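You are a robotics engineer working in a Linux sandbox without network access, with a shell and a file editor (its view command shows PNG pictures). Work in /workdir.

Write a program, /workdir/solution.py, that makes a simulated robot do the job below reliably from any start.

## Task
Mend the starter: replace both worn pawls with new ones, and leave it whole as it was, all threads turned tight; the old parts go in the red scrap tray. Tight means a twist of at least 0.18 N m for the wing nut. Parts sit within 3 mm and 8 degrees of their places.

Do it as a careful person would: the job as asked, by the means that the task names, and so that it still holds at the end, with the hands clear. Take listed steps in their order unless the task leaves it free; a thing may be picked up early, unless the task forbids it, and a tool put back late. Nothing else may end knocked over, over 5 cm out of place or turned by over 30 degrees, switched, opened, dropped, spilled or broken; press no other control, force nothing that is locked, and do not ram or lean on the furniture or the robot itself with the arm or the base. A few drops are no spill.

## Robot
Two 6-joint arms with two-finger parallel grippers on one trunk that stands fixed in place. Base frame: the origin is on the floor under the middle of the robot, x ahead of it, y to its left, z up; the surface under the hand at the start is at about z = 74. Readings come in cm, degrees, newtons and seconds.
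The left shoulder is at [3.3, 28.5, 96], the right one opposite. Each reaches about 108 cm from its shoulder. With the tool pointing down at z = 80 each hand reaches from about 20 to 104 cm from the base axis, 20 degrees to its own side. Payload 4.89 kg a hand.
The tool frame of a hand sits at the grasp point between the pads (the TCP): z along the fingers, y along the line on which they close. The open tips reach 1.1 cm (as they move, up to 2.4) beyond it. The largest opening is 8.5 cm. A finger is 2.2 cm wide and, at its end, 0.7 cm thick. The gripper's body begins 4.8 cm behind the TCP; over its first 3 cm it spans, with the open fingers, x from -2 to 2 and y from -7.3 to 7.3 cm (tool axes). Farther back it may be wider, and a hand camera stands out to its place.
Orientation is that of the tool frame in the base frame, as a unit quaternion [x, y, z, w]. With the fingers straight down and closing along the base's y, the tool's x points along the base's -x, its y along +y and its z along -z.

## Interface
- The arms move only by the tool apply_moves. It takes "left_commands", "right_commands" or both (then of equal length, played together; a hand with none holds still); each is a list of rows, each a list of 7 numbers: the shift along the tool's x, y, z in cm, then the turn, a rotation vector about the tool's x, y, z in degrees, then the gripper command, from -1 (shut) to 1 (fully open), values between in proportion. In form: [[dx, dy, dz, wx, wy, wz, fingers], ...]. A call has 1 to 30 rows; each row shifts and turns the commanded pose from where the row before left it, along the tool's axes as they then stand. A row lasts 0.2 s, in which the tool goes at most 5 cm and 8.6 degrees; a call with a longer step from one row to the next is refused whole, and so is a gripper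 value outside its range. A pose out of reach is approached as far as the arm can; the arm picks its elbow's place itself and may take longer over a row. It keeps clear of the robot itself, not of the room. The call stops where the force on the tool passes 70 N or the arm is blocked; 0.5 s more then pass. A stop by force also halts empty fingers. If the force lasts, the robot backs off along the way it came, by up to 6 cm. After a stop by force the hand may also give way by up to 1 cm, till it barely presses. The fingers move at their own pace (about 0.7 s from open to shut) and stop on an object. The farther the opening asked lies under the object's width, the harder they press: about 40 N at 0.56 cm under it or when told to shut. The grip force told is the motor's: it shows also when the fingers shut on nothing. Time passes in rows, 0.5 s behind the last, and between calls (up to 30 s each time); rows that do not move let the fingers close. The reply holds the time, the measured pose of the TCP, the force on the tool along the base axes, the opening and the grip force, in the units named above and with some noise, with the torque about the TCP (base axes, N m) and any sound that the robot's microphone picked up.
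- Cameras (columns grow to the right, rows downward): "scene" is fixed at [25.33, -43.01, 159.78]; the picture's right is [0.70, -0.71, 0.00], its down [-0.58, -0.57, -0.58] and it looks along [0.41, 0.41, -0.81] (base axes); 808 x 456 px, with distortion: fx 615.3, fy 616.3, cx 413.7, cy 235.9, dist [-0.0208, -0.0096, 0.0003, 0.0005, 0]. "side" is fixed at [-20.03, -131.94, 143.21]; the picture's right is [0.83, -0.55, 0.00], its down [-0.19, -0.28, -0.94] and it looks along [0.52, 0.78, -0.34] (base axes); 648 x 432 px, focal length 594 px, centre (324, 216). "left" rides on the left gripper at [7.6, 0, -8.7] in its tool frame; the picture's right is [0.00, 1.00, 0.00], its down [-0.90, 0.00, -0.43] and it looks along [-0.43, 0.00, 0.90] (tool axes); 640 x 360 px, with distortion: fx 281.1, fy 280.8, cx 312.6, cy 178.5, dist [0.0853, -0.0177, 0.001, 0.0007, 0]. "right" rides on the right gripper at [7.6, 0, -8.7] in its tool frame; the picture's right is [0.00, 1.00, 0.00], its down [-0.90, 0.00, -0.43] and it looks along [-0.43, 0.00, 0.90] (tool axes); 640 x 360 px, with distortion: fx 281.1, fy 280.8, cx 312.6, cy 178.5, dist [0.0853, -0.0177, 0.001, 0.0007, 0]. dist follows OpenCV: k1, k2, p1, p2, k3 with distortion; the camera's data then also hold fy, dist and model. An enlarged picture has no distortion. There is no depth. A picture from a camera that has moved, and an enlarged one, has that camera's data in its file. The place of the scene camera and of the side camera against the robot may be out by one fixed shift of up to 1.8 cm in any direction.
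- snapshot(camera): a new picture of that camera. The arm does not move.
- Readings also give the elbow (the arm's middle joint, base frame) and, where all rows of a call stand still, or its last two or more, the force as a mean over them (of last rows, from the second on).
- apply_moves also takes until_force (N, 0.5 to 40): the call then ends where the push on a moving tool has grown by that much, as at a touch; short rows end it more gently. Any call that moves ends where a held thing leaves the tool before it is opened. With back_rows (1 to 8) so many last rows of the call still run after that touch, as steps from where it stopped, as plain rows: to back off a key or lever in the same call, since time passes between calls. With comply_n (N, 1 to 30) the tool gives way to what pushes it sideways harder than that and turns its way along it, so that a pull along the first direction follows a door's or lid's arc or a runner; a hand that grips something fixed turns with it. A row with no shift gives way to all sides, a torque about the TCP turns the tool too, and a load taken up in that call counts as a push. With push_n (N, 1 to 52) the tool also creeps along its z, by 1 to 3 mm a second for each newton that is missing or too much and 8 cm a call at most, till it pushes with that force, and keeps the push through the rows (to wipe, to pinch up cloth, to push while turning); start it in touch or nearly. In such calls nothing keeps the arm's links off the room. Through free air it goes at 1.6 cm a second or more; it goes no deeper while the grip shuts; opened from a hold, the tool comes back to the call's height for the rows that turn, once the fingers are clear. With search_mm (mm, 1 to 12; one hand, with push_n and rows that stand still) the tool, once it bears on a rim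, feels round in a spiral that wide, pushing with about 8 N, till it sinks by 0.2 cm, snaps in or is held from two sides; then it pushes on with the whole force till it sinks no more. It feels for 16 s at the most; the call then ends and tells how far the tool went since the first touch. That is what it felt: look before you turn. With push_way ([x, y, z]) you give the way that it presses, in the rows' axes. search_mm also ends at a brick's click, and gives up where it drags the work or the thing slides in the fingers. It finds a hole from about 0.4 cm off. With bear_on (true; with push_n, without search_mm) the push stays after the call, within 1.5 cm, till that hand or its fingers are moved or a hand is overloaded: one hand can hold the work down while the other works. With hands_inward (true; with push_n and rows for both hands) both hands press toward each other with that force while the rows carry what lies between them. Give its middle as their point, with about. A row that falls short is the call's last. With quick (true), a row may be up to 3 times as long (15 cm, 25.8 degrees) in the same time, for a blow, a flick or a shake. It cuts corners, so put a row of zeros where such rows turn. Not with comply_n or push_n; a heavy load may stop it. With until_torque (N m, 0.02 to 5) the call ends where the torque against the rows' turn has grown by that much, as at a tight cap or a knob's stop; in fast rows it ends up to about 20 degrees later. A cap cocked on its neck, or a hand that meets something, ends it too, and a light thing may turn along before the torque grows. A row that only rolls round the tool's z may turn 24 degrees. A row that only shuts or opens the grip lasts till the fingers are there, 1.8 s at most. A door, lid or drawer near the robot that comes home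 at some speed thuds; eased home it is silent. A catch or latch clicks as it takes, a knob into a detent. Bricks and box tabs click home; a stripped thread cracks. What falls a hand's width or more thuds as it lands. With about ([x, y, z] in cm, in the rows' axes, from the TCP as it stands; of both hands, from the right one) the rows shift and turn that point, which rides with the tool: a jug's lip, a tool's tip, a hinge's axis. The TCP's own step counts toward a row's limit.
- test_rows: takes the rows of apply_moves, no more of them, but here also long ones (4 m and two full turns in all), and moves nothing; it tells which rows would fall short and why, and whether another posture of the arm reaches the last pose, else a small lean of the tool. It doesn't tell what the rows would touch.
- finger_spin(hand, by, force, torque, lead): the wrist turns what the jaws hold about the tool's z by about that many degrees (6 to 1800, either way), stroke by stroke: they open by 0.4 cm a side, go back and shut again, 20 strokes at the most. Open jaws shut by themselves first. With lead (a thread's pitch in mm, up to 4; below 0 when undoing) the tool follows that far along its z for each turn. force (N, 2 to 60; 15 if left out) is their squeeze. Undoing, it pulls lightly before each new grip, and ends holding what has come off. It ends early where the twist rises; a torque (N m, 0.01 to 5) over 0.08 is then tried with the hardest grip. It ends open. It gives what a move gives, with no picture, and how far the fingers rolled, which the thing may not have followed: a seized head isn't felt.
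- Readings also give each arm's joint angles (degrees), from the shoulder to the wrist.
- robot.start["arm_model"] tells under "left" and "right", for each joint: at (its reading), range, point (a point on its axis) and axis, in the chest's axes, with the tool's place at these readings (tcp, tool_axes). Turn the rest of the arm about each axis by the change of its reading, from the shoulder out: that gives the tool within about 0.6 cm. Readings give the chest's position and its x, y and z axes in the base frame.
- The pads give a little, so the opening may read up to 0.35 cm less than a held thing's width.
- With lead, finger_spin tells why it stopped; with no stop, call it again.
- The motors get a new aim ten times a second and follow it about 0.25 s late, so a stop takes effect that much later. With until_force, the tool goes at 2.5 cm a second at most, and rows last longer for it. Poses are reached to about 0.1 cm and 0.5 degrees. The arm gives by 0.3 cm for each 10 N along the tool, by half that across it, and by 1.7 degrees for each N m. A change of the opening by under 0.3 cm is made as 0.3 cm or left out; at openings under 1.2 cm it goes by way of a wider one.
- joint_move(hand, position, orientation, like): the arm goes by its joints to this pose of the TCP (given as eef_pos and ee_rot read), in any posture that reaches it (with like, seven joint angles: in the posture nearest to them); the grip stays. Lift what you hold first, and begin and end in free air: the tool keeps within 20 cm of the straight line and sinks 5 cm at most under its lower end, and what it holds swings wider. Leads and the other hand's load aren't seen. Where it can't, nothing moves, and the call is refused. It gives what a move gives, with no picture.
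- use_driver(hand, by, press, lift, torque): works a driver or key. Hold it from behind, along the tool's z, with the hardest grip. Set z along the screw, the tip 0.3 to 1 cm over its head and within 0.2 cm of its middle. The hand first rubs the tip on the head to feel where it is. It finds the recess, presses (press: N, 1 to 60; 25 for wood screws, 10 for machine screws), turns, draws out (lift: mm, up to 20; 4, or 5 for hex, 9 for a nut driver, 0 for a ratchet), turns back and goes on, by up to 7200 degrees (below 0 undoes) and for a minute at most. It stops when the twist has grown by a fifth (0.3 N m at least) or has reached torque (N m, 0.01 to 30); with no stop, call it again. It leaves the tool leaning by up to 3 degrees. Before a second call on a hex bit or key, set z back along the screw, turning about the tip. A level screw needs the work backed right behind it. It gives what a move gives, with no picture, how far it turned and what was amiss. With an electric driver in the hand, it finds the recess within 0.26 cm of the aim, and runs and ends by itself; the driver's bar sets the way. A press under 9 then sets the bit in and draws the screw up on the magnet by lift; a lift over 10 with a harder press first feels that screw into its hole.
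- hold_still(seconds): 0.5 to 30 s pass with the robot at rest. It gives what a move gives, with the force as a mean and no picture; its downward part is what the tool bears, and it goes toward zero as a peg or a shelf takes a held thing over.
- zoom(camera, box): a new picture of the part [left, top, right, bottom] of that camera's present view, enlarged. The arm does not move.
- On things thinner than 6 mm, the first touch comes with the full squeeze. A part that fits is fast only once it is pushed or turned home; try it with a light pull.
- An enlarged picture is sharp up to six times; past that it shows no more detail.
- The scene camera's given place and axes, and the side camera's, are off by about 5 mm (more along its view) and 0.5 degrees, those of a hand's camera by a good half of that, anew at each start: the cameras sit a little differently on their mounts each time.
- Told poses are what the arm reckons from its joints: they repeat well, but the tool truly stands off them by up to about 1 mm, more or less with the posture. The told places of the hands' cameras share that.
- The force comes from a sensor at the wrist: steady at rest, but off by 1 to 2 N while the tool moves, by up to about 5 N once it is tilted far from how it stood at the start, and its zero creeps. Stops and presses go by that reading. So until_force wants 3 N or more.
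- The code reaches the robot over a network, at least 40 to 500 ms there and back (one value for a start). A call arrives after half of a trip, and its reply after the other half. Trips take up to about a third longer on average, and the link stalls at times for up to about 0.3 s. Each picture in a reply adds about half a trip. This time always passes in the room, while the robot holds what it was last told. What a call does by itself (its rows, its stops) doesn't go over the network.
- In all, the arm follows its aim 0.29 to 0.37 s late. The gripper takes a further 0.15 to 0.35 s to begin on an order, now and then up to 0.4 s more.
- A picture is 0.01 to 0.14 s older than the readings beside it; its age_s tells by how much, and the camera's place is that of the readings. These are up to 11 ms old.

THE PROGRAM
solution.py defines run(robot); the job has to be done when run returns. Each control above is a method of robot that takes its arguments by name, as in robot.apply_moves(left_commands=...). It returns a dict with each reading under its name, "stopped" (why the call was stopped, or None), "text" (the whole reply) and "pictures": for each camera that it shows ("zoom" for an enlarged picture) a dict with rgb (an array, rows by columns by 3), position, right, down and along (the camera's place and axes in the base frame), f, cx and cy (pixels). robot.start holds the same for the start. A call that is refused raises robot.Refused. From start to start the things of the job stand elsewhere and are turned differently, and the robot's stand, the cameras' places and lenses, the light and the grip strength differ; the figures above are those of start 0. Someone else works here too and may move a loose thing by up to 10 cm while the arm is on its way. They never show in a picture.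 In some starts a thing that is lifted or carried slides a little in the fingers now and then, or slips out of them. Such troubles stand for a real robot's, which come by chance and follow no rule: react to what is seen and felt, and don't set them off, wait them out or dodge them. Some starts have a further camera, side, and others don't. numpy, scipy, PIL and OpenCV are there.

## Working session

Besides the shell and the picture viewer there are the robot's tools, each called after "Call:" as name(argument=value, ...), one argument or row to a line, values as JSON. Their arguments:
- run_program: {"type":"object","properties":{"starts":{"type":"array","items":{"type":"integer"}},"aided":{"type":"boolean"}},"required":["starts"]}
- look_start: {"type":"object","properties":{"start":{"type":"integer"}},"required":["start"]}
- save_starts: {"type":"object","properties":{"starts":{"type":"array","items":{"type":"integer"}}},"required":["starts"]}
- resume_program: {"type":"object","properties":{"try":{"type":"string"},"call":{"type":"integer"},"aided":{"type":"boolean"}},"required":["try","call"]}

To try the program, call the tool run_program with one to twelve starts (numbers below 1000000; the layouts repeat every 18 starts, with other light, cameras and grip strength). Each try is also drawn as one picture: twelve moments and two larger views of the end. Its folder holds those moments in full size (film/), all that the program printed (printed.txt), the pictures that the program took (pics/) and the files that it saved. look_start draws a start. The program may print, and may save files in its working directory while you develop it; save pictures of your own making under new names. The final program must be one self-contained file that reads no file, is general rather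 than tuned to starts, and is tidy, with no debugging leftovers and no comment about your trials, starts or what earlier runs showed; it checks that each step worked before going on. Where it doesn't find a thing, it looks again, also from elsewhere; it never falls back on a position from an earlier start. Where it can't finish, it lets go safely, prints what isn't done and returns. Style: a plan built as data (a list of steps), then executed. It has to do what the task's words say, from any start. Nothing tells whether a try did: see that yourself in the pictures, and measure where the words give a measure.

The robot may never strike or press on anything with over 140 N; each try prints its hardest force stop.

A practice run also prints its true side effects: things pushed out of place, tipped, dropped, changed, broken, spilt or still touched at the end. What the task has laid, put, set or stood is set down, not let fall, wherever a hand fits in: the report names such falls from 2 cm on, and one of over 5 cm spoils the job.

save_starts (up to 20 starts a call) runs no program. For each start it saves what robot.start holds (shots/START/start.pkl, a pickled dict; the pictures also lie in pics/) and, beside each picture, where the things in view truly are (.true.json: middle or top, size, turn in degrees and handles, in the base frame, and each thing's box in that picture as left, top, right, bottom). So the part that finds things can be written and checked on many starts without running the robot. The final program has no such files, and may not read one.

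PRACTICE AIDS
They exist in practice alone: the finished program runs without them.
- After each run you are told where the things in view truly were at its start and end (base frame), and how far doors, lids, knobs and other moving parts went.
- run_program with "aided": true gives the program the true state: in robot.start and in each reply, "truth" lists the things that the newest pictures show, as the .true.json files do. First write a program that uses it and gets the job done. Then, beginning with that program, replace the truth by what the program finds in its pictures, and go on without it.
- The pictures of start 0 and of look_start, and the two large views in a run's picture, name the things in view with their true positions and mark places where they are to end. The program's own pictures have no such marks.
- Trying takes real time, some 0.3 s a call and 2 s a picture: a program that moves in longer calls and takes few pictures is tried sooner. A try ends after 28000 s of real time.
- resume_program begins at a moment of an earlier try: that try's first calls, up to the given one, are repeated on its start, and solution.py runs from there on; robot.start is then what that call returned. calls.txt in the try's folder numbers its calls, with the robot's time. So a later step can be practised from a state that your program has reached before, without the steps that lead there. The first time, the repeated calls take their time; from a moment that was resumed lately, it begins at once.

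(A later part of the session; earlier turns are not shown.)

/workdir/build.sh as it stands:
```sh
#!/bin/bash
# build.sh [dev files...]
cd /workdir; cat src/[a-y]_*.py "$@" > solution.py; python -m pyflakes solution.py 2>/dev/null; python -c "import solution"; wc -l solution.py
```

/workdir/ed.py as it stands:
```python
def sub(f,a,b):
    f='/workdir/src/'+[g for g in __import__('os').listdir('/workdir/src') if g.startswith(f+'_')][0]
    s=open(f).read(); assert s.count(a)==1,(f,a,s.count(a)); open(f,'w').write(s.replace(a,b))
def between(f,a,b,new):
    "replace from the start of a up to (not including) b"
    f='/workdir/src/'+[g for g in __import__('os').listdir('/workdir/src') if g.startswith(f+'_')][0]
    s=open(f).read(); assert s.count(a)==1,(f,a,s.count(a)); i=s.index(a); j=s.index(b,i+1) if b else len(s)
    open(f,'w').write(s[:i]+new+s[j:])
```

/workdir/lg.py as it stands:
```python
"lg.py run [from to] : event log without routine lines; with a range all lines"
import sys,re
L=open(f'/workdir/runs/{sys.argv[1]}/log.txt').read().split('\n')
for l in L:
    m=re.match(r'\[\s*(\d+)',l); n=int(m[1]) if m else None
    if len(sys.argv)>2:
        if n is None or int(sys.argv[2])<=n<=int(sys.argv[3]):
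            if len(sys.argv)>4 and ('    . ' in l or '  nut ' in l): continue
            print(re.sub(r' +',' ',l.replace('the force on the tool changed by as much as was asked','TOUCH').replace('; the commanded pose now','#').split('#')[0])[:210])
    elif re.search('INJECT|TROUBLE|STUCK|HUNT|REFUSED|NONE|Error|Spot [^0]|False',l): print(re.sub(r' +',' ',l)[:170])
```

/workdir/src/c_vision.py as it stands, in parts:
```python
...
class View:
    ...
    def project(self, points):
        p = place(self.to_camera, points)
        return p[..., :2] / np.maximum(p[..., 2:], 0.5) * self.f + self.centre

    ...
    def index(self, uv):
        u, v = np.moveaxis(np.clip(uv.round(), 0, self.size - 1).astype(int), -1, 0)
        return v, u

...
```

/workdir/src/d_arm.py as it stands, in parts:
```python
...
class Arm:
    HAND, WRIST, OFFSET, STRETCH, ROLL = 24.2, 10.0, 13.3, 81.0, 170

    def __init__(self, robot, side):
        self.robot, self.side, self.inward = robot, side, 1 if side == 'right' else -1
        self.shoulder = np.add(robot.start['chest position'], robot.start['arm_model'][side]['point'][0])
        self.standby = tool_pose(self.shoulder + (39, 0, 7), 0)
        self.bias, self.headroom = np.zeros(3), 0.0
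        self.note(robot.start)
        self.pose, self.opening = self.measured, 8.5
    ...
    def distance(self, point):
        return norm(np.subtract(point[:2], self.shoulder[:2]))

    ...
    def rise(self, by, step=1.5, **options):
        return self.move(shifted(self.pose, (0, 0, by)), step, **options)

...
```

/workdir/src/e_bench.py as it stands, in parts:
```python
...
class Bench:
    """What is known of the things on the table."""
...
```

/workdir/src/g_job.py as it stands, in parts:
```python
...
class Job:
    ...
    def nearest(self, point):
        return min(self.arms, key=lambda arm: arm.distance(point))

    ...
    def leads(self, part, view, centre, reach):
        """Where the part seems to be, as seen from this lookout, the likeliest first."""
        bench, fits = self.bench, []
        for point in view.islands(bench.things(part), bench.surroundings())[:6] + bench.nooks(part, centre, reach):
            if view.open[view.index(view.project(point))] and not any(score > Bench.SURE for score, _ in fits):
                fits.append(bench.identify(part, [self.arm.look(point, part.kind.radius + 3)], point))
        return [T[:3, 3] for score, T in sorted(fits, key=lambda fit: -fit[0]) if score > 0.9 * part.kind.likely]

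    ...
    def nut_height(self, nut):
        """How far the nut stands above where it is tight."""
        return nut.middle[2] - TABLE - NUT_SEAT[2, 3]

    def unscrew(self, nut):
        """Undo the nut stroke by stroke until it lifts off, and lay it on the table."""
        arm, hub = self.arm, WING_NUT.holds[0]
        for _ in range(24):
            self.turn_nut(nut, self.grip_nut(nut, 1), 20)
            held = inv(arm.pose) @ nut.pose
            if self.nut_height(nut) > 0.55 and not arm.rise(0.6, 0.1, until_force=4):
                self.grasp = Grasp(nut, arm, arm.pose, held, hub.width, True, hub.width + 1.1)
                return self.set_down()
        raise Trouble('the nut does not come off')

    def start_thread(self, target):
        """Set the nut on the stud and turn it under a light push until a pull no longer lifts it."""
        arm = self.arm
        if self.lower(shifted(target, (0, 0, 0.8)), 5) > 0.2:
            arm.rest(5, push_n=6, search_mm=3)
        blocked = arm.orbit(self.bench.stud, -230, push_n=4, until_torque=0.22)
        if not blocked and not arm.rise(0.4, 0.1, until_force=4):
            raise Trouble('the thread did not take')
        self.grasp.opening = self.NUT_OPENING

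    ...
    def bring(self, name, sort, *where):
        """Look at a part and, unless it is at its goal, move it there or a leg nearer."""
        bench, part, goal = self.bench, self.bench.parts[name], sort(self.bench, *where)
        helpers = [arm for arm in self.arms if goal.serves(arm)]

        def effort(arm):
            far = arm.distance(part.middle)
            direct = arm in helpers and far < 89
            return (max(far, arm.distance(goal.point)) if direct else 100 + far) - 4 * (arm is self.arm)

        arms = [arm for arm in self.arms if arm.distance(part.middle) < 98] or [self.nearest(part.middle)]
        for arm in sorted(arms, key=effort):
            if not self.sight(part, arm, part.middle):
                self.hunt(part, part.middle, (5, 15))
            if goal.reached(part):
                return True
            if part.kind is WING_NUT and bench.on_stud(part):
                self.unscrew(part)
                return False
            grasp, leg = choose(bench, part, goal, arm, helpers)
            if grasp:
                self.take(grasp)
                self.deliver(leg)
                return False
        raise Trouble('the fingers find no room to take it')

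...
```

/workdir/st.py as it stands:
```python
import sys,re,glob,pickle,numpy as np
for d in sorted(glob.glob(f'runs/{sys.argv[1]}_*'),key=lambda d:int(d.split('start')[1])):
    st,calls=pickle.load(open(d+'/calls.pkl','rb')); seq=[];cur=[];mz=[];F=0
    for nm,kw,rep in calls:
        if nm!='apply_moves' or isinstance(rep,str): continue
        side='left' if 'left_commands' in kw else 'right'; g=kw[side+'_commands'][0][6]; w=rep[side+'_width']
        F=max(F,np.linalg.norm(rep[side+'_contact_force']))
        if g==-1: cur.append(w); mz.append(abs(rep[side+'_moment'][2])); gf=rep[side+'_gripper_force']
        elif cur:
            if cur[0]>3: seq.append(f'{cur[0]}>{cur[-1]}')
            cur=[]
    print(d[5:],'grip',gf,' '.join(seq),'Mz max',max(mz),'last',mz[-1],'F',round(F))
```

```bash
cd /workdir && python lg.py 016_start23 296 325 | cut -c1-220;  for r in runs/01[456]_*; do grep -B0 "'until_force': 4}" $r/log.txt | head -4 | sed 's/  */ /g' | sed "s/\[\"stopped.*/STOP/" | cut -c1-140 | tr '\n' ' ' | sed 's/{[^}]*}//g; s/q7 [-0-9.]* //g; s/Mz [-0-9.]*//g; s/w 1.[0-9]* //g'; echo; done | head -12
```

```text
[296 595] identify worn pawl 2 at [67.9 37.5 75.1] 0.98 [68.19 37.53 74.96] yaw -169 tilt 0 | true [68.1, 37.5, 74.9] yaw 191.0 tilt 0 err [0.09 0.03 0.06]
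[296 595] ===== fit the first new pawl
[297 600] . l 17 [70.18, -3.12, 80.97] q7 39.8 w 4.15 F [0.6, 0.7, 0.1] Mz 0.01 
[299 604] . l 11 [70.18, -3.12, 80.99] q7 -39.9 w 4.15 F [0.8, 0.8, -1.4] Mz 0.01 
[300 604] sides 2 [0.98, 0.55, 0.79]
[300 604] identify new pawl 2 at [70.1 -3.1 74.6] 0.98 [70.1 -3.01 74.54] yaw -124 tilt 0 | true [70.1, -3.0, 74.5] yaw 236.0 tilt 0 err [-0. -0.01 0.04]
[300 604] CHOOSE left Seat w 3.39 3.99 tool [69.94 -2.91 76.66] [-43.9 -0. ] held [-0.18 0.04 2.12] True
[301 607] . l 3 [70.01, -2.92, 80.2] q7 -18.6 w 4.15 F [0.6, 0.0, -0.2] Mz 0.0 
[302 608] . l 2 [70.0, -2.94, 80.23] q7 -18.7 w 4.15 F [0.9, -0.2, -0.3] Mz 0.0 
[303 610] . l 8 {'until_force': 8} [69.95, -2.95, 76.86] q7 -18.7 w 4.15 F [1.3, -1.9, 3.7] Mz -0.01 
[304 612] . l 2 [69.98, -2.92, 76.7] q7 -18.6 w 0.0 F [0.5, -0.2, -0.2] Mz -0.01 
[305 614] . l 2 [69.92, -2.99, 76.7] q7 -18.6 w 4.0 F [-1.1, -2.0, -0.2] Mz 0.01 
[305 614] TROUBLE the fingers did not get hold of it
[306 616] . l 4 [69.98, -2.93, 80.25] q7 -18.6 w 4.0 F [0.9, 0.4, -0.1] Mz 0.0 
[307 617] . l 3 [70.09, -3.01, 81.02] q7 -39.9 w 4.0 F [0.9, 0.1, 0.0] Mz 0.0 
[309 621] . l 11 [70.08, -3.02, 81.02] q7 40.2 w 4.0 F [0.4, -0.6, -0.7] Mz -0.02 
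[310 621] identify new pawl 2 at [70.1 -3. 74.5] 0.25 [72.72 -1.07 75.68] yaw -177 tilt 90 | true [71.9, -8.8, 74.5] yaw 58.0 tilt 0 err [0.82 7.73 1.18]
[310 621] HUNT new pawl [70.1 -3.01 74.54]
[311 629] . l 22 [44.86, 41.97, 102.85] q7 -20.2 w 4.0 F [1.3, 0.1, -0.4] Mz -0.02 
[312 634] . r 19 [66.07, -3.04, 104.01] q7 22.2 w 8.53 F [-1.0, 0.7, -0.4] Mz 0.02 
[314 634] sides 1 [0.97, 0.56, 0.8]
[314 634] identify new pawl 1 at [62.2 -3.9 74.6] 0.97 [62.23 -3.87 74.55] yaw -134 tilt 0 | true [62.3, -3.8, 74.5] yaw 226.0 tilt 0 err [-0.07 -0.07 0.05]
[315 637] . r 3 [62.2, -3.93, 96.82] q7 40.0 w 8.53 F [-1.1, 0.8, -0.2] Mz 0.01 
[317 640] . r 11 [62.25, -3.9, 81.05] q7 -40.2 w 8.53 F [-1.3, 0.9, -0.1] Mz 0.01 
[318 640] sides 2 [0.99, 0.49, 0.76]
[318 640] identify new pawl 2 at [62.2 -3.9 74.5] 0.99 [62.24 -3.84 74.56] yaw -134 tilt 0 | true [62.3, -3.8, 74.5] yaw 226.0 tilt 0 err [-0.06 -0.04 0.06]
[318 640] CHOOSE left Seat w 3.39 4.49 tool [62.1 -3.72 76.68] [-54.47 -0. ] held [-0.18 0.04 2.12] True
[319 646] . r 18 [44.9, -42.03, 102.96] q7 -20.2 w 8.53 F [-1.0, 1.4, -0.6] Mz 0.0 
[320 651] . l 21 [61.98, -3.71, 80.07] q7 -26.0 w 4.0 F [1.3, 0.9, -0.4] Mz -0.02 
[321 653] . l 2 [61.97, -3.69, 80.08] q7 -26.0 w 4.47 F [1.1, 0.8, 0.1] Mz -0.02 
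[322 655] . l 7 {'until_force': 8} [62.09, -3.73, 76.72] q7 -26.1 w 4.47 F [0.4, -0.4, -0.3] Mz 0.0 
[323 656] . l 2 [62.08, -3.73, 76.73] q7 -26.1 w 3.4 F [0.4, 0.1, -0.2] Mz 0.0 
[324 658] . l 3 {'until_force': 15} [62.11, -3.74, 77.1] q7 -26.1 w 3.4 F [0.9, 0.3, -0.7] Mz -0.02 
[325 659] . l 1 [62.09, -3.74, 78.07] q7 -26.1 w 3.4 F [1.3, 0.2, -0.8] Mz -0.02 

[102 184] . r 6  [65.5, -0.04, 85.42] F [-0.1, -0.4, -0.8]  STOP -- [108 194] . r 6  [65.5, 0.03, 85.46] F [-0.8, 0.3, -0.6]  STOP -- 
[ 95 176] . l 6  [65.51, 10.03, 85.35] F [0.7, 0.7, -0.1]  STOP -- [101 187] . l 6  [65.51, 10.07, 85.44] F [2.2, 4.1, -0.2]  STOP -- 
[125 224] . l 6  [65.53, 10.04, 85.41] F [-1.0, 0.3, 0.6]  STOP -- [131 234] . l 6  [65.53, 10.04, 85.51] F [-0.5, 0.2, 0.8]  STOP -- 
[101 198] . l 6  [75.52, 5.06, 85.3] F [0.2, -0.2, -0.8]  STOP -- [107 209] . l 6  [75.52, 5.1, 85.39] F [0.1, -0.5, 0.2]  STOP -- 
[121 252] . l 6  [75.5, 4.97, 85.43] F [-0.4, 0.2, 0.2]  STOP -- [127 264] . l 6  [75.49, 4.98, 85.5] F [-0.6, -0.2, 0.0]  STOP -- 
[ 99 195] . l 6  [75.51, -0.05, 85.46] F [0.2, 0.0, 0.5]  STOP -- [105 206] . l 6  [75.49, -0.04, 85.57] F [1.3, -0.2, -0.2]  STOP -- 
[ 86 163] . l 6  [80.49, 9.95, 85.31] F [0.5, -0.2, 0.3]  STOP -- [ 93 175] . l 6  [80.49, 9.93, 85.57] F [-0.1, 0.3, -0.5]  STOP -- 
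[ 85 147] . r 6  [85.51, -9.95, 85.34] F [0.2, 0.2, 0.3]  STOP -- [ 91 158] . r 6  [85.52, -10.0, 85.43] F [-0.9, 0.0, 0.3]  STOP -- 
[ 91 157] . r 6  [80.48, -10.01, 85.36] F [-0.4, -0.4, -0.2]  STOP -- [ 97 167] . r 6  [80.48, -10.0, 85.44] F [0.3, 0.0, 0.3]  STOP -- 
[ 92 167] . r 6  [65.54, -5.02, 85.44] F [0.1, 0.3, 0.7]  STOP -- [ 98 178] . r 6  [65.52, -4.98, 85.52] F [0.2, 0.3, -0.4]  STOP -- 
[ 88 199] . r 6  [65.58, -5.01, 85.38] F [-0.5, 0.4, 0.5]  STOP -- [ 94 212] . r 6  [65.57, -4.99, 85.45] F [-0.3, 0.0, 0.2]  STOP -- 
[ 87 153] . r 6  [80.5, -0.04, 85.39] F [0.0, 0.4, -2.0]  STOP -- [ 93 163] . r 6  [80.51, -0.04, 85.48] F [-0.4, 0.3, -0.5]  STOP -- 
```

```bash
cd /workdir && export OMP_NUM_THREADS=1 && python - <<'E'
from ed import *
sub('g','''    def unscrew(self, nut):''','''    def lifts(self):
        """Pull lightly on the held nut; tell whether it comes up, and so is not in its thread."""
        height = self.arm.measured[2, 3]
        return not self.arm.rise(0.6, 0.1, until_force=4) and self.arm.measured[2, 3] > height + 0.35

    def unscrew(self, nut):''')
sub('g',"if self.nut_height(nut) > 0.55 and not arm.rise(0.6, 0.1, until_force=4):","if self.nut_height(nut) > 0.55 and self.lifts():")
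sub('g',"if not blocked and not arm.rise(0.4, 0.1, until_force=4):","if not blocked and self.lifts():")
sub('g','''            if view.open[view.index(view.project(point))] and not any(score > Bench.SURE for score, _ in fits):
''','''            shown = view.open[view.index(view.project(point))] and self.nearest(point).distance(point) < Arm.RANGE
            if shown and not any(score > Bench.SURE for score, _ in fits):
''')
sub('g',"arm.distance(part.middle) < 98]","arm.distance(part.middle) < Arm.RANGE]")
sub('d',"    HAND, WRIST, OFFSET, STRETCH, ROLL = 24.2, 10.0, 13.3, 81.0, 170","    HAND, WRIST, OFFSET, STRETCH, RANGE, ROLL = 24.2, 10.0, 13.3, 81.0, 98.0, 170")
E
./build.sh src/z_dev.py
```

```text
1640 solution.py
```

Call:
run_program(
  starts=[30,31,32,34,35,36,37,38,39,40,41,42],
  aided=true,
)

```text
start 30: the program ran to its end; ended at 872 s after 423 calls; force stops 0; side effects: none; picture: runs/017_start30/film.png
truly, at the start (base frame, cm): new pawl middle [57.2, -15.8, 74.5], turned 53.0 degrees; new pawl middle [59.0, -32.8, 74.5], turned -112.0 degrees; cam plate middle [65.5, 0.0, 80.0], turned -90.0 degrees; brake spring middle [65.5, 0.0, 81.4], turned -90.0 degrees; wing nut middle [65.5, 0.0, 83.2], turned -90.0 degrees; worn pawl middle [66.5, -2.5, 78.8], turned -90.0 degrees; worn pawl middle [64.5, 2.5, 78.8], turned 90.0 degrees; red scrap tray top [59.2, 25.5, 74.4], turned -63.0 degrees; scrap tray middle [59.2, 25.5, 75.5], turned -63.0 degrees
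truly, at the end (base frame, cm): new pawl middle [66.5, -2.5, 78.8], turned -89.0 degrees; new pawl middle [64.5, 2.5, 78.8], turned 89.0 degrees; cam plate middle [65.5, 0.0, 80.0], turned -36.0 degrees; brake spring middle [65.5, 0.0, 81.4], turned -45.0 degrees; wing nut middle [65.5, 0.0, 83.2], turned 145.0 degrees; worn pawl middle [59.1, 25.4, 74.9], turned 6.0 degrees; worn pawl middle [57.7, 28.2, 74.9], turned 145.0 degrees; red scrap tray top [59.2, 25.5, 74.4], turned -63.0 degrees; scrap tray middle [59.2, 25.5, 75.5], turned -63.0 degrees
Done: new pawls fitted, worn pawls in the tray, wing nut tight.
calls 423 time 872.4 cpu 63

start 31: the program ran to its end; ended at 783 s after 419 calls; force stops 0; side effects: none; picture: runs/017_start31/film.png
truly, at the start (base frame, cm): new pawl middle [64.5, -4.6, 74.5], turned 140.0 degrees; new pawl middle [52.6, -3.8, 74.5], turned 19.0 degrees; cam plate middle [65.5, 10.0, 80.0], turned -90.0 degrees; brake spring middle [65.5, 10.0, 81.4], turned -90.0 degrees; wing nut middle [65.5, 10.0, 83.2], turned -90.0 degrees; worn pawl middle [66.5, 7.5, 78.8], turned -90.0 degrees; worn pawl middle [64.5, 12.5, 78.8], turned 90.0 degrees; red scrap tray top [59.8, 38.2, 74.4], turned -78.0 degrees; scrap tray middle [59.8, 38.2, 75.5], turned -78.0 degrees
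truly, at the end (base frame, cm): new pawl middle [64.5, 12.5, 78.8], turned 91.0 degrees; new pawl middle [66.5, 7.5, 78.8], turned -90.0 degrees; cam plate middle [65.5, 10.0, 80.0], turned -32.0 degrees; brake spring middle [65.5, 10.0, 81.4], turned -32.0 degrees; wing nut middle [65.5, 10.0, 83.2], turned 104.0 degrees; worn pawl middle [60.1, 41.1, 74.9], turned 20.0 degrees; worn pawl middle [57.5, 37.7, 74.9], turned -160.0 degrees; red scrap tray top [59.8, 38.2, 74.4], turned -78.0 degrees; scrap tray middle [59.8, 38.2, 75.5], turned -78.0 degrees
Done: new pawls fitted, worn pawls in the tray, wing nut tight.
calls 419 time 783.0 cpu 68

start 32: the program ran to its end; ended at 957 s after 432 calls; force stops 0; side effects: none; picture: runs/017_start32/film.png
truly, at the start (base frame, cm): new pawl middle [53.9, 4.8, 74.5], turned -113.0 degrees; new pawl middle [60.3, -4.6, 74.5], turned 95.0 degrees; cam plate middle [65.5, 10.0, 80.0], turned -90.0 degrees; brake spring middle [65.5, 10.0, 81.4], turned -90.0 degrees; wing nut middle [65.5, 10.0, 83.2], turned -90.0 degrees; worn pawl middle [66.5, 7.5, 78.8], turned -90.0 degrees; worn pawl middle [64.5, 12.5, 78.8], turned 90.0 degrees; red scrap tray top [62.3, 41.8, 74.4], turned -97.0 degrees; scrap tray middle [62.3, 41.8, 75.5], turned -97.0 degrees
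truly, at the end (base frame, cm): new pawl middle [66.6, 7.5, 78.8], turned -90.0 degrees; new pawl middle [64.5, 12.4, 78.8], turned 90.0 degrees; cam plate middle [65.6, 10.0, 80.0], turned -31.0 degrees; brake spring middle [65.5, 10.0, 81.4], turned -35.0 degrees; wing nut middle [65.5, 10.0, 83.2], turned 104.0 degrees; worn pawl middle [62.2, 41.7, 74.9], turned 21.0 degrees; worn pawl middle [62.7, 44.8, 74.9], turned 72.0 degrees; red scrap tray top [62.3, 41.8, 74.4], turned -97.0 degrees; scrap tray middle [62.3, 41.8, 75.5], turned -97.0 degrees
Done: new pawls fitted, worn pawls in the tray, wing nut tight.
calls 432 time 956.6 cpu 66

start 34: the program ran to its end; ended at 865 s after 443 calls; force stops 0; side effects: none; picture: runs/017_start34/film.png
truly, at the start (base frame, cm): new pawl middle [61.8, -2.2, 74.5], turned -28.0 degrees; new pawl middle [62.2, -15.3, 74.5], turned 88.0 degrees; cam plate middle [75.5, 5.0, 80.0], turned -90.0 degrees; brake spring middle [75.5, 5.0, 81.4], turned -90.0 degrees; wing nut middle [75.5, 5.0, 83.2], turned -90.0 degrees; worn pawl middle [76.5, 2.5, 78.8], turned -90.0 degrees; worn pawl middle [74.5, 7.5, 78.8], turned 90.0 degrees; red scrap tray top [75.8, 25.2, 74.4], turned -111.0 degrees; scrap tray middle [75.8, 25.2, 75.5], turned -111.0 degrees; leaflet middle [98.8, 15.2, 87.3], turned -83.0 degrees
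truly, at the end (base frame, cm): new pawl middle [76.6, 2.5, 78.8], turned -90.0 degrees; new pawl middle [74.4, 7.5, 78.8], turned 91.0 degrees; cam plate middle [75.5, 5.0, 80.0], turned 0.0 degrees; brake spring middle [75.5, 5.0, 81.4], turned -39.0 degrees; wing nut middle [75.5, 5.0, 83.2], turned 104.0 degrees; worn pawl middle [76.9, 27.9, 74.9], turned 55.0 degrees; red scrap tray top [75.8, 25.2, 74.4], turned -111.0 degrees; scrap tray middle [75.8, 25.2, 75.5], turned -111.0 degrees
Done: new pawls fitted, worn pawls in the tray, wing nut tight.
calls 443 time 864.9 cpu 74

start 35: the program ran to its end; ended at 904 s after 420 calls; force stops 0; side effects: none; picture: runs/017_start35/film.png
truly, at the start (base frame, cm): new pawl middle [65.9, -13.3, 74.5], turned -130.0 degrees; new pawl middle [82.5, -18.3, 74.5], turned -158.0 degrees; cam plate middle [75.5, 5.0, 80.0], turned -90.0 degrees; brake spring middle [75.5, 5.0, 81.4], turned -90.0 degrees; wing nut middle [75.5, 5.0, 83.2], turned -90.0 degrees; worn pawl middle [76.5, 2.5, 78.8], turned -90.0 degrees; worn pawl middle [74.5, 7.5, 78.8], turned 90.0 degrees; red scrap tray top [73.5, 33.3, 74.4], turned -110.0 degrees; scrap tray middle [73.5, 33.3, 75.5], turned -110.0 degrees
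truly, at the end (base frame, cm): new pawl middle [76.5, 2.5, 78.8], turned -90.0 degrees; new pawl middle [74.5, 7.4, 78.8], turned 90.0 degrees; cam plate middle [75.5, 5.0, 80.0], turned -33.0 degrees; brake spring middle [75.4, 5.0, 81.4], turned -32.0 degrees; wing nut middle [75.5, 5.0, 83.2], turned 104.0 degrees; worn pawl middle [73.4, 33.3, 74.9], turned 14.0 degrees; worn pawl middle [72.4, 30.4, 74.9], turned -123.0 degrees; red scrap tray top [73.5, 33.3, 74.4], turned -110.0 degrees; scrap tray middle [73.5, 33.3, 75.5], turned -110.0 degrees
Done: new pawls fitted, worn pawls in the tray, wing nut tight.
calls 420 time 904.2 cpu 72

start 36: the program ran to its end; ended at 858 s after 428 calls; force stops 0; side effects: none; picture: runs/017_start36/film.png
truly, at the start (base frame, cm): new pawl middle [50.2, -25.5, 74.5], turned 15.0 degrees; new pawl middle [79.0, -20.4, 74.5], turned -110.0 degrees; cam plate middle [65.5, -5.0, 80.0], turned -90.0 degrees; brake spring middle [65.5, -5.0, 81.4], turned -90.0 degrees; wing nut middle [65.5, -5.0, 83.2], turned -90.0 degrees; worn pawl middle [66.5, -7.5, 78.8], turned -90.0 degrees; worn pawl middle [64.5, -2.5, 78.8], turned 90.0 degrees; red scrap tray top [64.7, 18.6, 74.4], turned -88.0 degrees; scrap tray middle [64.7, 18.6, 75.5], turned -88.0 degrees
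truly, at the end (base frame, cm): new pawl middle [66.5, -7.5, 78.8], turned -90.0 degrees; new pawl middle [64.5, -2.5, 78.8], turned 90.0 degrees; cam plate middle [65.5, -5.1, 80.0], turned -19.0 degrees; brake spring middle [65.6, -5.0, 81.4], turned -40.0 degrees; wing nut middle [65.5, -5.0, 83.2], turned 144.0 degrees; worn pawl middle [64.7, 18.5, 74.9], turned 1.0 degrees; worn pawl middle [64.7, 23.0, 74.9], turned -91.0 degrees; red scrap tray top [64.7, 18.6, 74.4], turned -88.0 degrees; scrap tray middle [64.7, 18.6, 75.5], turned -88.0 degrees
put on the spring: it does not go onto its seat
put on the spring: it slipped out of the fingers
Done: new pawls fitted, worn pawls in the tray, wing nut tight.
calls 428 time 858.0 cpu 67

start 37: the program ran to its end; ended at 1016 s after 433 calls; force stops 0; side effects: none; picture: runs/017_start37/film.png
truly, at the start (base frame, cm): new pawl middle [68.9, -10.2, 74.5], turned 27.0 degrees; new pawl middle [65.1, -23.5, 74.5], turned 157.0 degrees; cam plate middle [80.5, 0.0, 80.0], turned -90.0 degrees; brake spring middle [80.5, 0.0, 81.4], turned -90.0 degrees; wing nut middle [80.5, 0.0, 83.2], turned -90.0 degrees; worn pawl middle [81.5, -2.5, 78.8], turned -90.0 degrees; worn pawl middle [79.5, 2.5, 78.8], turned 90.0 degrees; red scrap tray top [78.8, 31.8, 74.4], turned -102.0 degrees; leaflet middle [101.3, -4.4, 87.3], turned -95.0 degrees; scrap tray middle [78.8, 31.8, 75.5], turned -102.0 degrees
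truly, at the end (base frame, cm): new pawl middle [81.5, -2.5, 78.8], turned -90.0 degrees; new pawl middle [79.4, 2.5, 78.8], turned 91.0 degrees; cam plate middle [80.5, 0.0, 80.0], turned -36.0 degrees; brake spring middle [80.5, 0.1, 81.4], turned -71.0 degrees; wing nut middle [80.5, 0.0, 83.2], turned 105.0 degrees; worn pawl middle [78.8, 31.8, 74.9], turned 13.0 degrees; worn pawl middle [77.9, 27.4, 74.9], turned 99.0 degrees; red scrap tray top [78.8, 31.8, 74.4], turned -102.0 degrees
take off the spring: it slipped out of the fingers
Done: new pawls fitted, worn pawls in the tray, wing nut tight.
calls 433 time 1016.0 cpu 74

start 38: the program ran to its end; ended at 859 s after 434 calls; force stops 0; side effects: none; picture: runs/017_start38/film.png
truly, at the start (base frame, cm): new pawl middle [51.1, -19.3, 74.5], turned -18.0 degrees; new pawl middle [76.1, -26.3, 74.5], turned 112.0 degrees; cam plate middle [75.5, -5.0, 80.0], turned -90.0 degrees; brake spring middle [75.5, -5.0, 81.4], turned -90.0 degrees; wing nut middle [75.5, -5.0, 83.2], turned -90.0 degrees; worn pawl middle [76.5, -7.5, 78.8], turned -90.0 degrees; worn pawl middle [74.5, -2.5, 78.8], turned 90.0 degrees; red scrap tray top [81.7, 22.7, 74.4], turned -115.0 degrees; scrap tray middle [81.7, 22.7, 75.5], turned -115.0 degrees
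truly, at the end (base frame, cm): new pawl middle [74.5, -2.5, 78.8], turned 91.0 degrees; new pawl middle [76.5, -7.5, 78.8], turned -89.0 degrees; cam plate middle [75.5, -5.0, 80.0], turned -26.0 degrees; brake spring middle [75.6, -5.0, 81.4], turned -21.0 degrees; wing nut middle [75.5, -5.0, 83.2], turned 141.0 degrees; worn pawl middle [81.3, 22.8, 74.9], turned 6.0 degrees; worn pawl middle [82.6, 25.5, 74.9], turned 53.0 degrees; red scrap tray top [81.7, 22.7, 74.4], turned -115.0 degrees
scrap the second worn pawl: it cannot be brought there as it is held
Done: new pawls fitted, worn pawls in the tray, wing nut tight.
calls 434 time 859.4 cpu 75

start 39: the program ran to its end; ended at 1045 s after 435 calls; force stops 0; side effects: none; picture: runs/017_start39/film.png
truly, at the start (base frame, cm): new pawl middle [69.5, -7.2, 74.5], turned -44.0 degrees; new pawl middle [85.1, -6.8, 74.5], turned 54.0 degrees; cam plate middle [75.5, 10.0, 80.0], turned -90.0 degrees; brake spring middle [75.5, 10.0, 81.4], turned -90.0 degrees; wing nut middle [75.5, 10.0, 83.2], turned -90.0 degrees; worn pawl middle [76.5, 7.5, 78.8], turned -90.0 degrees; worn pawl middle [74.5, 12.5, 78.8], turned 90.0 degrees; red scrap tray top [69.4, 38.2, 74.4], turned -69.0 degrees; scrap tray middle [69.4, 38.2, 75.5], turned -69.0 degrees
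truly, at the end (base frame, cm): new pawl middle [76.5, 7.5, 78.8], turned -89.0 degrees; new pawl middle [74.4, 12.5, 78.8], turned 91.0 degrees; cam plate middle [75.5, 10.0, 80.0], turned -30.0 degrees; brake spring middle [75.4, 10.0, 81.4], turned -39.0 degrees; wing nut middle [75.5, 10.0, 83.2], turned 104.0 degrees; worn pawl middle [69.3, 38.1, 74.9], turned 17.0 degrees; worn pawl middle [72.1, 37.6, 74.9], turned -174.0 degrees; red scrap tray top [69.4, 38.2, 74.4], turned -69.0 degrees; scrap tray middle [69.4, 38.2, 75.5], turned -69.0 degrees
take off the cam plate: it slipped out of the fingers
Done: new pawls fitted, worn pawls in the tray, wing nut tight.
calls 435 time 1044.8 cpu 72

start 40: the program ran to its end; ended at 813 s after 419 calls; force stops 0; side effects: none; picture: runs/017_start40/film.png
truly, at the start (base frame, cm): new pawl middle [68.1, -16.7, 74.5], turned 172.0 degrees; new pawl middle [78.1, -19.9, 74.5], turned -7.0 degrees; cam plate middle [75.5, 0.0, 80.0], turned -90.0 degrees; brake spring middle [75.5, 0.0, 81.4], turned -90.0 degrees; wing nut middle [75.5, 0.0, 83.2], turned -90.0 degrees; worn pawl middle [76.5, -2.5, 78.8], turned -90.0 degrees; worn pawl middle [74.5, 2.5, 78.8], turned 90.0 degrees; red scrap tray top [74.6, 24.5, 74.4], turned -60.0 degrees; scrap tray middle [74.6, 24.5, 75.5], turned -60.0 degrees
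truly, at the end (base frame, cm): new pawl middle [76.5, -2.5, 78.8], turned -90.0 degrees; new pawl middle [74.5, 2.4, 78.8], turned 90.0 degrees; cam plate middle [75.5, 0.0, 80.0], turned -21.0 degrees; brake spring middle [75.4, 0.0, 81.4], turned -38.0 degrees; wing nut middle [75.5, 0.0, 83.2], turned 142.0 degrees; worn pawl middle [74.6, 24.4, 74.9], turned 6.0 degrees; worn pawl middle [76.1, 21.8, 74.9], turned 140.0 degrees; red scrap tray top [74.6, 24.5, 74.4], turned -60.0 degrees; scrap tray middle [74.6, 24.5, 75.5], turned -60.0 degrees
Done: new pawls fitted, worn pawls in the tray, wing nut tight.
calls 419 time 813.3 cpu 66

start 41: the program ran to its end; ended at 1004 s after 466 calls; force stops 2, the hardest at 82 N; side effects: none; picture: runs/017_start41/film.png
truly, at the start (base frame, cm): new pawl middle [70.1, -3.0, 74.5], turned 146.0 degrees; new pawl middle [71.9, -8.8, 74.5], turned -32.0 degrees; cam plate middle [80.5, 10.0, 80.0], turned -90.0 degrees; brake spring middle [80.5, 10.0, 81.4], turned -90.0 degrees; wing nut middle [80.5, 10.0, 83.2], turned -90.0 degrees; worn pawl middle [81.5, 7.5, 78.8], turned -90.0 degrees; worn pawl middle [79.5, 12.5, 78.8], turned 90.0 degrees; red scrap tray top [70.6, 37.9, 74.4], turned -116.0 degrees; scrap tray middle [70.6, 37.9, 75.5], turned -116.0 degrees
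truly, at the end (base frame, cm): new pawl middle [79.5, 12.5, 78.8], turned 91.0 degrees; new pawl middle [81.5, 7.5, 78.8], turned -90.0 degrees; cam plate middle [80.5, 10.0, 80.0], turned -29.0 degrees; brake spring middle [80.5, 10.0, 81.4], turned -26.0 degrees; wing nut middle [80.5, 10.0, 83.2], turned 104.0 degrees; worn pawl middle [70.7, 37.9, 74.9], turned 19.0 degrees; worn pawl middle [69.4, 35.2, 74.9], turned -119.0 degrees; red scrap tray top [70.6, 37.9, 74.4], turned -116.0 degrees; scrap tray middle [70.6, 37.9, 75.5], turned -116.0 degrees
take off the cam plate: it slipped out of the fingers
take off the cam plate: stopped in row 6 (left hand): the force on the tool passed its limit at 82 N (the readings are from after the stop); the commanded pose is now the measured one
take off the cam plate: stopped in row 6 (left hand): the force on the tool passed its limit at 79 N (the readings are from after the stop); the commanded pose is now the measured one
take off the cam plate: it slipped out of the fingers
screw the wing nut on tight: the fingers did not get hold of it
Done: new pawls fitted, worn pawls in the tray, wing nut tight.
calls 466 time 1004.3 cpu 92

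start 42: the program ran to its end; ended at 819 s after 429 calls; force stops 0; side effects: none; picture: runs/017_start42/film.png
truly, at the start (base frame, cm): new pawl middle [58.8, -25.6, 74.5], turned 48.0 degrees; new pawl middle [52.6, -26.3, 74.5], turned 173.0 degrees; cam plate middle [70.5, -5.0, 80.0], turned -90.0 degrees; brake spring middle [70.5, -5.0, 81.4], turned -90.0 degrees; wing nut middle [70.5, -5.0, 83.2], turned -90.0 degrees; worn pawl middle [71.5, -7.5, 78.8], turned -90.0 degrees; worn pawl middle [69.5, -2.5, 78.8], turned 90.0 degrees; red scrap tray top [75.3, 20.6, 74.4], turned -107.0 degrees; scrap tray middle [75.3, 20.6, 75.5], turned -107.0 degrees
truly, at the end (base frame, cm): new pawl middle [71.5, -7.5, 78.8], turned -90.0 degrees; new pawl middle [69.5, -2.5, 78.8], turned 91.0 degrees; cam plate middle [70.5, -5.0, 80.0], turned -23.0 degrees; brake spring middle [70.5, -5.1, 81.4], turned -23.0 degrees; wing nut middle [70.5, -5.0, 83.2], turned 139.0 degrees; worn pawl middle [75.3, 20.6, 74.9], turned 1.0 degrees; worn pawl middle [74.0, 16.2, 74.9], turned 90.0 degrees; red scrap tray top [75.3, 20.6, 74.4], turned -107.0 degrees
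Done: new pawls fitted, worn pawls in the tray, wing nut tight.
calls 429 time 818.8 cpu 69
```

```bash
cd /workdir && python lg.py 017_start41; python lg.py 017_start41 163 200 | cut -c1-230
```

```text
[153 309] TROUBLE it slipped out of the fingers
[155 312] TROUBLE stopped in row 6 (left hand): the force on the tool passed its limit at 82 N (the readings are from after the stop); the commanded pose is now the measu
[157 316] TROUBLE stopped in row 6 (left hand): the force on the tool passed its limit at 79 N (the readings are from after the stop); the commanded pose is now the measu
[159 319] TROUBLE it slipped out of the fingers
[321 706] TROUBLE the fingers did not get hold of it
[326 713] HUNT wing nut [64.61 10.53 75.02]
[163 325] . l 6 [80.52, 9.92, 90.53] q7 -40.1 w 3.28 F [0.0, 0.5, -0.2] Mz 0.01 ['stops so far: 2, the hardest at 82 N']
[165 329] . l 11 [80.53, 9.92, 90.53] q7 40.2 w 3.28 F [0.1, 0.8, -0.5] Mz 0.01 ['stops so far: 2, the hardest at 82 N']
[166 329] identify cam plate 2 at [80.5 9.9 79.9] 0.78 [80.56 9.99 79.95] yaw -1 tilt 0 | true [80.5, 10.0, 80.0] yaw -92.0 tilt 0 err [ 0.06 -0.01 -0.05]
[166 329] CHOOSE left Spot 0 w 2.2 3.3 tool [80.56 9.99 82.18] [-16. -0.] held [ 0. -0. 2.23] True
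[167 335] . l 6 [80.56, 10.03, 90.52] q7 -2.5 w 3.28 F [-0.3, 0.6, -0.6] Mz 0.01 ['stops so far: 2, the hardest at 82 N']
[168 339] . l 17 {'until_force': 8} [80.51, 10.0, 82.18] q7 -2.4 w 3.28 F [0.1, 0.4, 0.1] Mz 0.02 ['stops so far: 2, the hardest at 82 N']
[169 341] . l 2 [80.5, 10.0, 82.18] q7 -2.4 w 2.15 F [-0.1, 0.3, 0.3] Mz 0.02 ['stops so far: 2, the hardest at 82 N']
[170 342] . l 3 {'until_force': 15} [80.5, 10.01, 82.53] q7 -2.4 w 2.15 F [-0.3, 0.5, -1.4] Mz 0.01 ['stops so far: 2, the hardest at 82 N']
[171 345] . l 8 [80.52, 10.05, 89.87] q7 -2.4 w 2.15 F [-0.1, 0.5, -1.7] Mz 0.01 ['stops so far: 2, the hardest at 82 N']
[172 349] . l 15 [64.45, 3.0, 81.37] q7 29.8 w 2.15 F [0.1, 1.0, -1.7] Mz 0.01 ['stops so far: 2, the hardest at 82 N']
[173 350] . l 1 [64.46, 3.0, 81.37] q7 29.7 w 2.15 F [0.0, 1.0, -1.3] Mz 0.0 ['stops so far: 2, the hardest at 82 N']
[174 357] . l 30 {'until_force': 4} [64.5, 2.99, 76.9] q7 29.7 w 2.15 F [0.1, 0.4, -0.8] Mz 0.02 ['stops so far: 2, the hardest at 82 N']
[175 358] . l 4 {'until_force': 4} [64.51, 2.99, 76.85] q7 29.8 w 2.15 F [-0.4, 0.5, 0.6] Mz 0.02 ['stops so far: 2, the hardest at 82 N', "stopped in row 3 (left hand): TOUCH
[175 358] lowered -0.05
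[176 360] . l 2 [64.51, 2.99, 76.85] q7 29.8 w 3.35 F [0.0, 0.5, 0.0] Mz 0.03 ['stops so far: 2, the hardest at 82 N']
[177 362] . l 7 [64.46, 2.99, 83.29] q7 29.8 w 3.35 F [0.0, 0.3, -0.6] Mz 0.0 ['stops so far: 2, the hardest at 82 N']
[178 363] . l 2 [64.44, 3.01, 83.25] q7 40.1 w 3.35 F [0.0, 0.2, -0.6] Mz -0.01 ['stops so far: 2, the hardest at 82 N']
[180 367] . l 11 [64.42, 3.01, 83.24] q7 -40.1 w 3.35 F [-0.3, 0.4, -0.5] Mz 0.01 ['stops so far: 2, the hardest at 82 N']
[181 367] identify cam plate 2 at [64.5 3. 74.6] 0.8 [64.51 2.99 74.64] yaw -4 tilt 0 | true [64.5, 3.0, 74.7] yaw -72.0 tilt 0 err [ 0.01 -0.01 -0.06]
[181 367] ===== find the worn pawls
[182 370] . l 8 [80.45, 9.98, 90.53] q7 -40.3 w 3.35 F [0.0, 0.8, -0.3] Mz 0.01 ['stops so far: 2, the hardest at 82 N']
[184 374] . l 11 [80.43, 9.98, 90.55] q7 40.1 w 3.35 F [-0.3, -0.4, -0.4] Mz 0.01 ['stops so far: 2, the hardest at 82 N']
[185 374] ===== scrap the first worn pawl
[186 376] . l 2 [81.45, 7.49, 90.61] q7 39.8 w 3.35 F [0.0, 0.9, 0.0] Mz 0.01 ['stops so far: 2, the hardest at 82 N']
[188 379] . l 11 [81.45, 7.49, 90.56] q7 -40.2 w 3.35 F [0.3, 0.7, 0.5] Mz 0.02 ['stops so far: 2, the hardest at 82 N']
[189 379] identify worn pawl 2 at [81.5 7.5 78.8] 0.87 [81.54 7.47 78.76] yaw -1 tilt 0 | true [81.5, 7.5, 78.8] yaw 0.0 tilt 0 err [ 0.04 -0.03 -0.04]
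[189 379] CHOOSE left Tray w 3.39 4.49 tool [81.55 7.29 80.88] [-100.55 -0. ] held [ 0.18 -0.04 2.12] True
[190 384] . l 7 [81.53, 7.28, 90.53] q7 -85.1 w 3.35 F [-0.4, 0.3, -0.5] Mz 0.03 ['stops so far: 2, the hardest at 82 N']
[191 385] . l 2 [81.51, 7.3, 90.54] q7 -85.1 w 4.56 F [-0.4, 0.4, -0.5] Mz 0.02 ['stops so far: 2, the hardest at 82 N']
[192 390] . l 20 {'until_force': 8} [81.52, 7.3, 81.0] q7 -85.1 w 4.56 F [0.2, 0.6, 0.3] Mz 0.03 ['stops so far: 2, the hardest at 82 N']
[193 392] . l 2 [81.53, 7.3, 81.02] q7 -85.1 w 3.39 F [0.1, 0.4, 0.4] Mz 0.02 ['stops so far: 2, the hardest at 82 N']
[194 393] . l 3 {'until_force': 15} [81.54, 7.29, 81.33] q7 -85.1 w 3.39 F [0.2, 0.9, -0.1] Mz 0.02 ['stops so far: 2, the hardest at 82 N']
[195 396] . l 9 [81.48, 7.33, 89.72] q7 -85.1 w 3.39 F [-0.2, 0.8, -0.7] Mz -0.01 ['stops so far: 2, the hardest at 82 N']
[196 403] . l 28 [70.79, 37.94, 83.51] q7 -0.5 w 3.39 F [0.5, 0.5, -0.6] Mz 0.02 ['stops so far: 2, the hardest at 82 N']
[197 403] tray [70.64 37.88 74. ] yaw 64 tilt 0
[198 404] . l 1 [70.8, 37.93, 83.51] q7 0.0 w 3.39 F [0.2, -0.1, -0.7] Mz 0.03 ['stops so far: 2, the hardest at 82 N']
[199 411] . l 30 {'until_force': 4} [70.85, 37.9, 78.96] q7 0.0 w 3.39 F [0.3, 1.4, 0.3] Mz 0.02 ['stops so far: 2, the hardest at 82 N']
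[200 415] . l 17 {'until_force': 4} [70.84, 37.95, 77.22] q7 0.0 w 3.39 F [0.3, 0.4, -0.2] Mz 0.02 ['stops so far: 2, the hardest at 82 N', "stopped in row 15 (left hand): TOUCH
[200 415] lowered 0.14
```

```bash
cd /workdir && python lg.py 017_start36; python lg.py 017_start38; python lg.py 017_start37; python lg.py 017_start39; python st.py 017
```

```text
[258 521] HUNT cam plate [ 66.03 -22.59 74.63]
[299 603] TROUBLE it does not go onto its seat
[301 606] TROUBLE it slipped out of the fingers
[201 381] TROUBLE it cannot be brought there as it is held
[140 312] TROUBLE it slipped out of the fingers
[284 665] CHOOSE left Spot 65 w 1.5 2.6 tool [65.93 4.96 76.66] [-177.64 -0. ] held [-0.5 0. 1.91] True
[156 358] TROUBLE it slipped out of the fingers
017_start30 grip 44.0 3.4>3.4 3.4>3.4 3.4>3.4 3.4>3.4 Mz max 0.43 last 0.27 F 7
017_start31 grip 37.6 3.4>3.4 3.4>3.4 3.4>3.4 3.4>3.4 Mz max 0.45 last 0.24 F 5
017_start32 grip 38.0 3.4>3.36 3.4>3.4 3.4>3.4 3.4>3.4 Mz max 0.45 last 0.24 F 6
017_start34 grip 35.1 3.41>3.41 3.41>3.41 3.41>3.41 3.41>3.41 Mz max 0.34 last 0.26 F 13
017_start35 grip 25.4 3.39>3.39 3.39>3.39 3.39>3.39 3.39>3.39 Mz max 0.4 last 0.25 F 4
017_start36 grip 29.2 3.39>3.39 3.39>3.36 3.39>3.39 3.39>3.39 Mz max 0.38 last 0.26 F 5
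017_start37 grip 24.2 3.4>3.4 3.4>3.4 3.4>3.4 3.4>3.4 Mz max 0.39 last 0.24 F 5
017_start38 grip 25.0 3.4>3.4 3.4>3.4 3.4>3.4 3.4>3.4 3.4>3.4 Mz max 0.39 last 0.27 F 5
017_start39 grip 35.9 3.39>3.39 3.39>3.33 3.39>3.39 3.39>3.39 Mz max 0.44 last 0.26 F 5
017_start40 grip 30.7 3.4>3.4 3.4>3.4 3.4>3.4 3.4>3.4 Mz max 0.43 last 0.29 F 6
017_start41 grip 42.1 3.39>3.39 3.39>3.39 3.39>3.39 3.39>3.35 Mz max 0.43 last 0.33 F 7
017_start42 grip 45.0 3.4>3.35 3.4>3.4 3.4>3.4 3.4>3.4 Mz max 0.39 last 0.24 F 5
```

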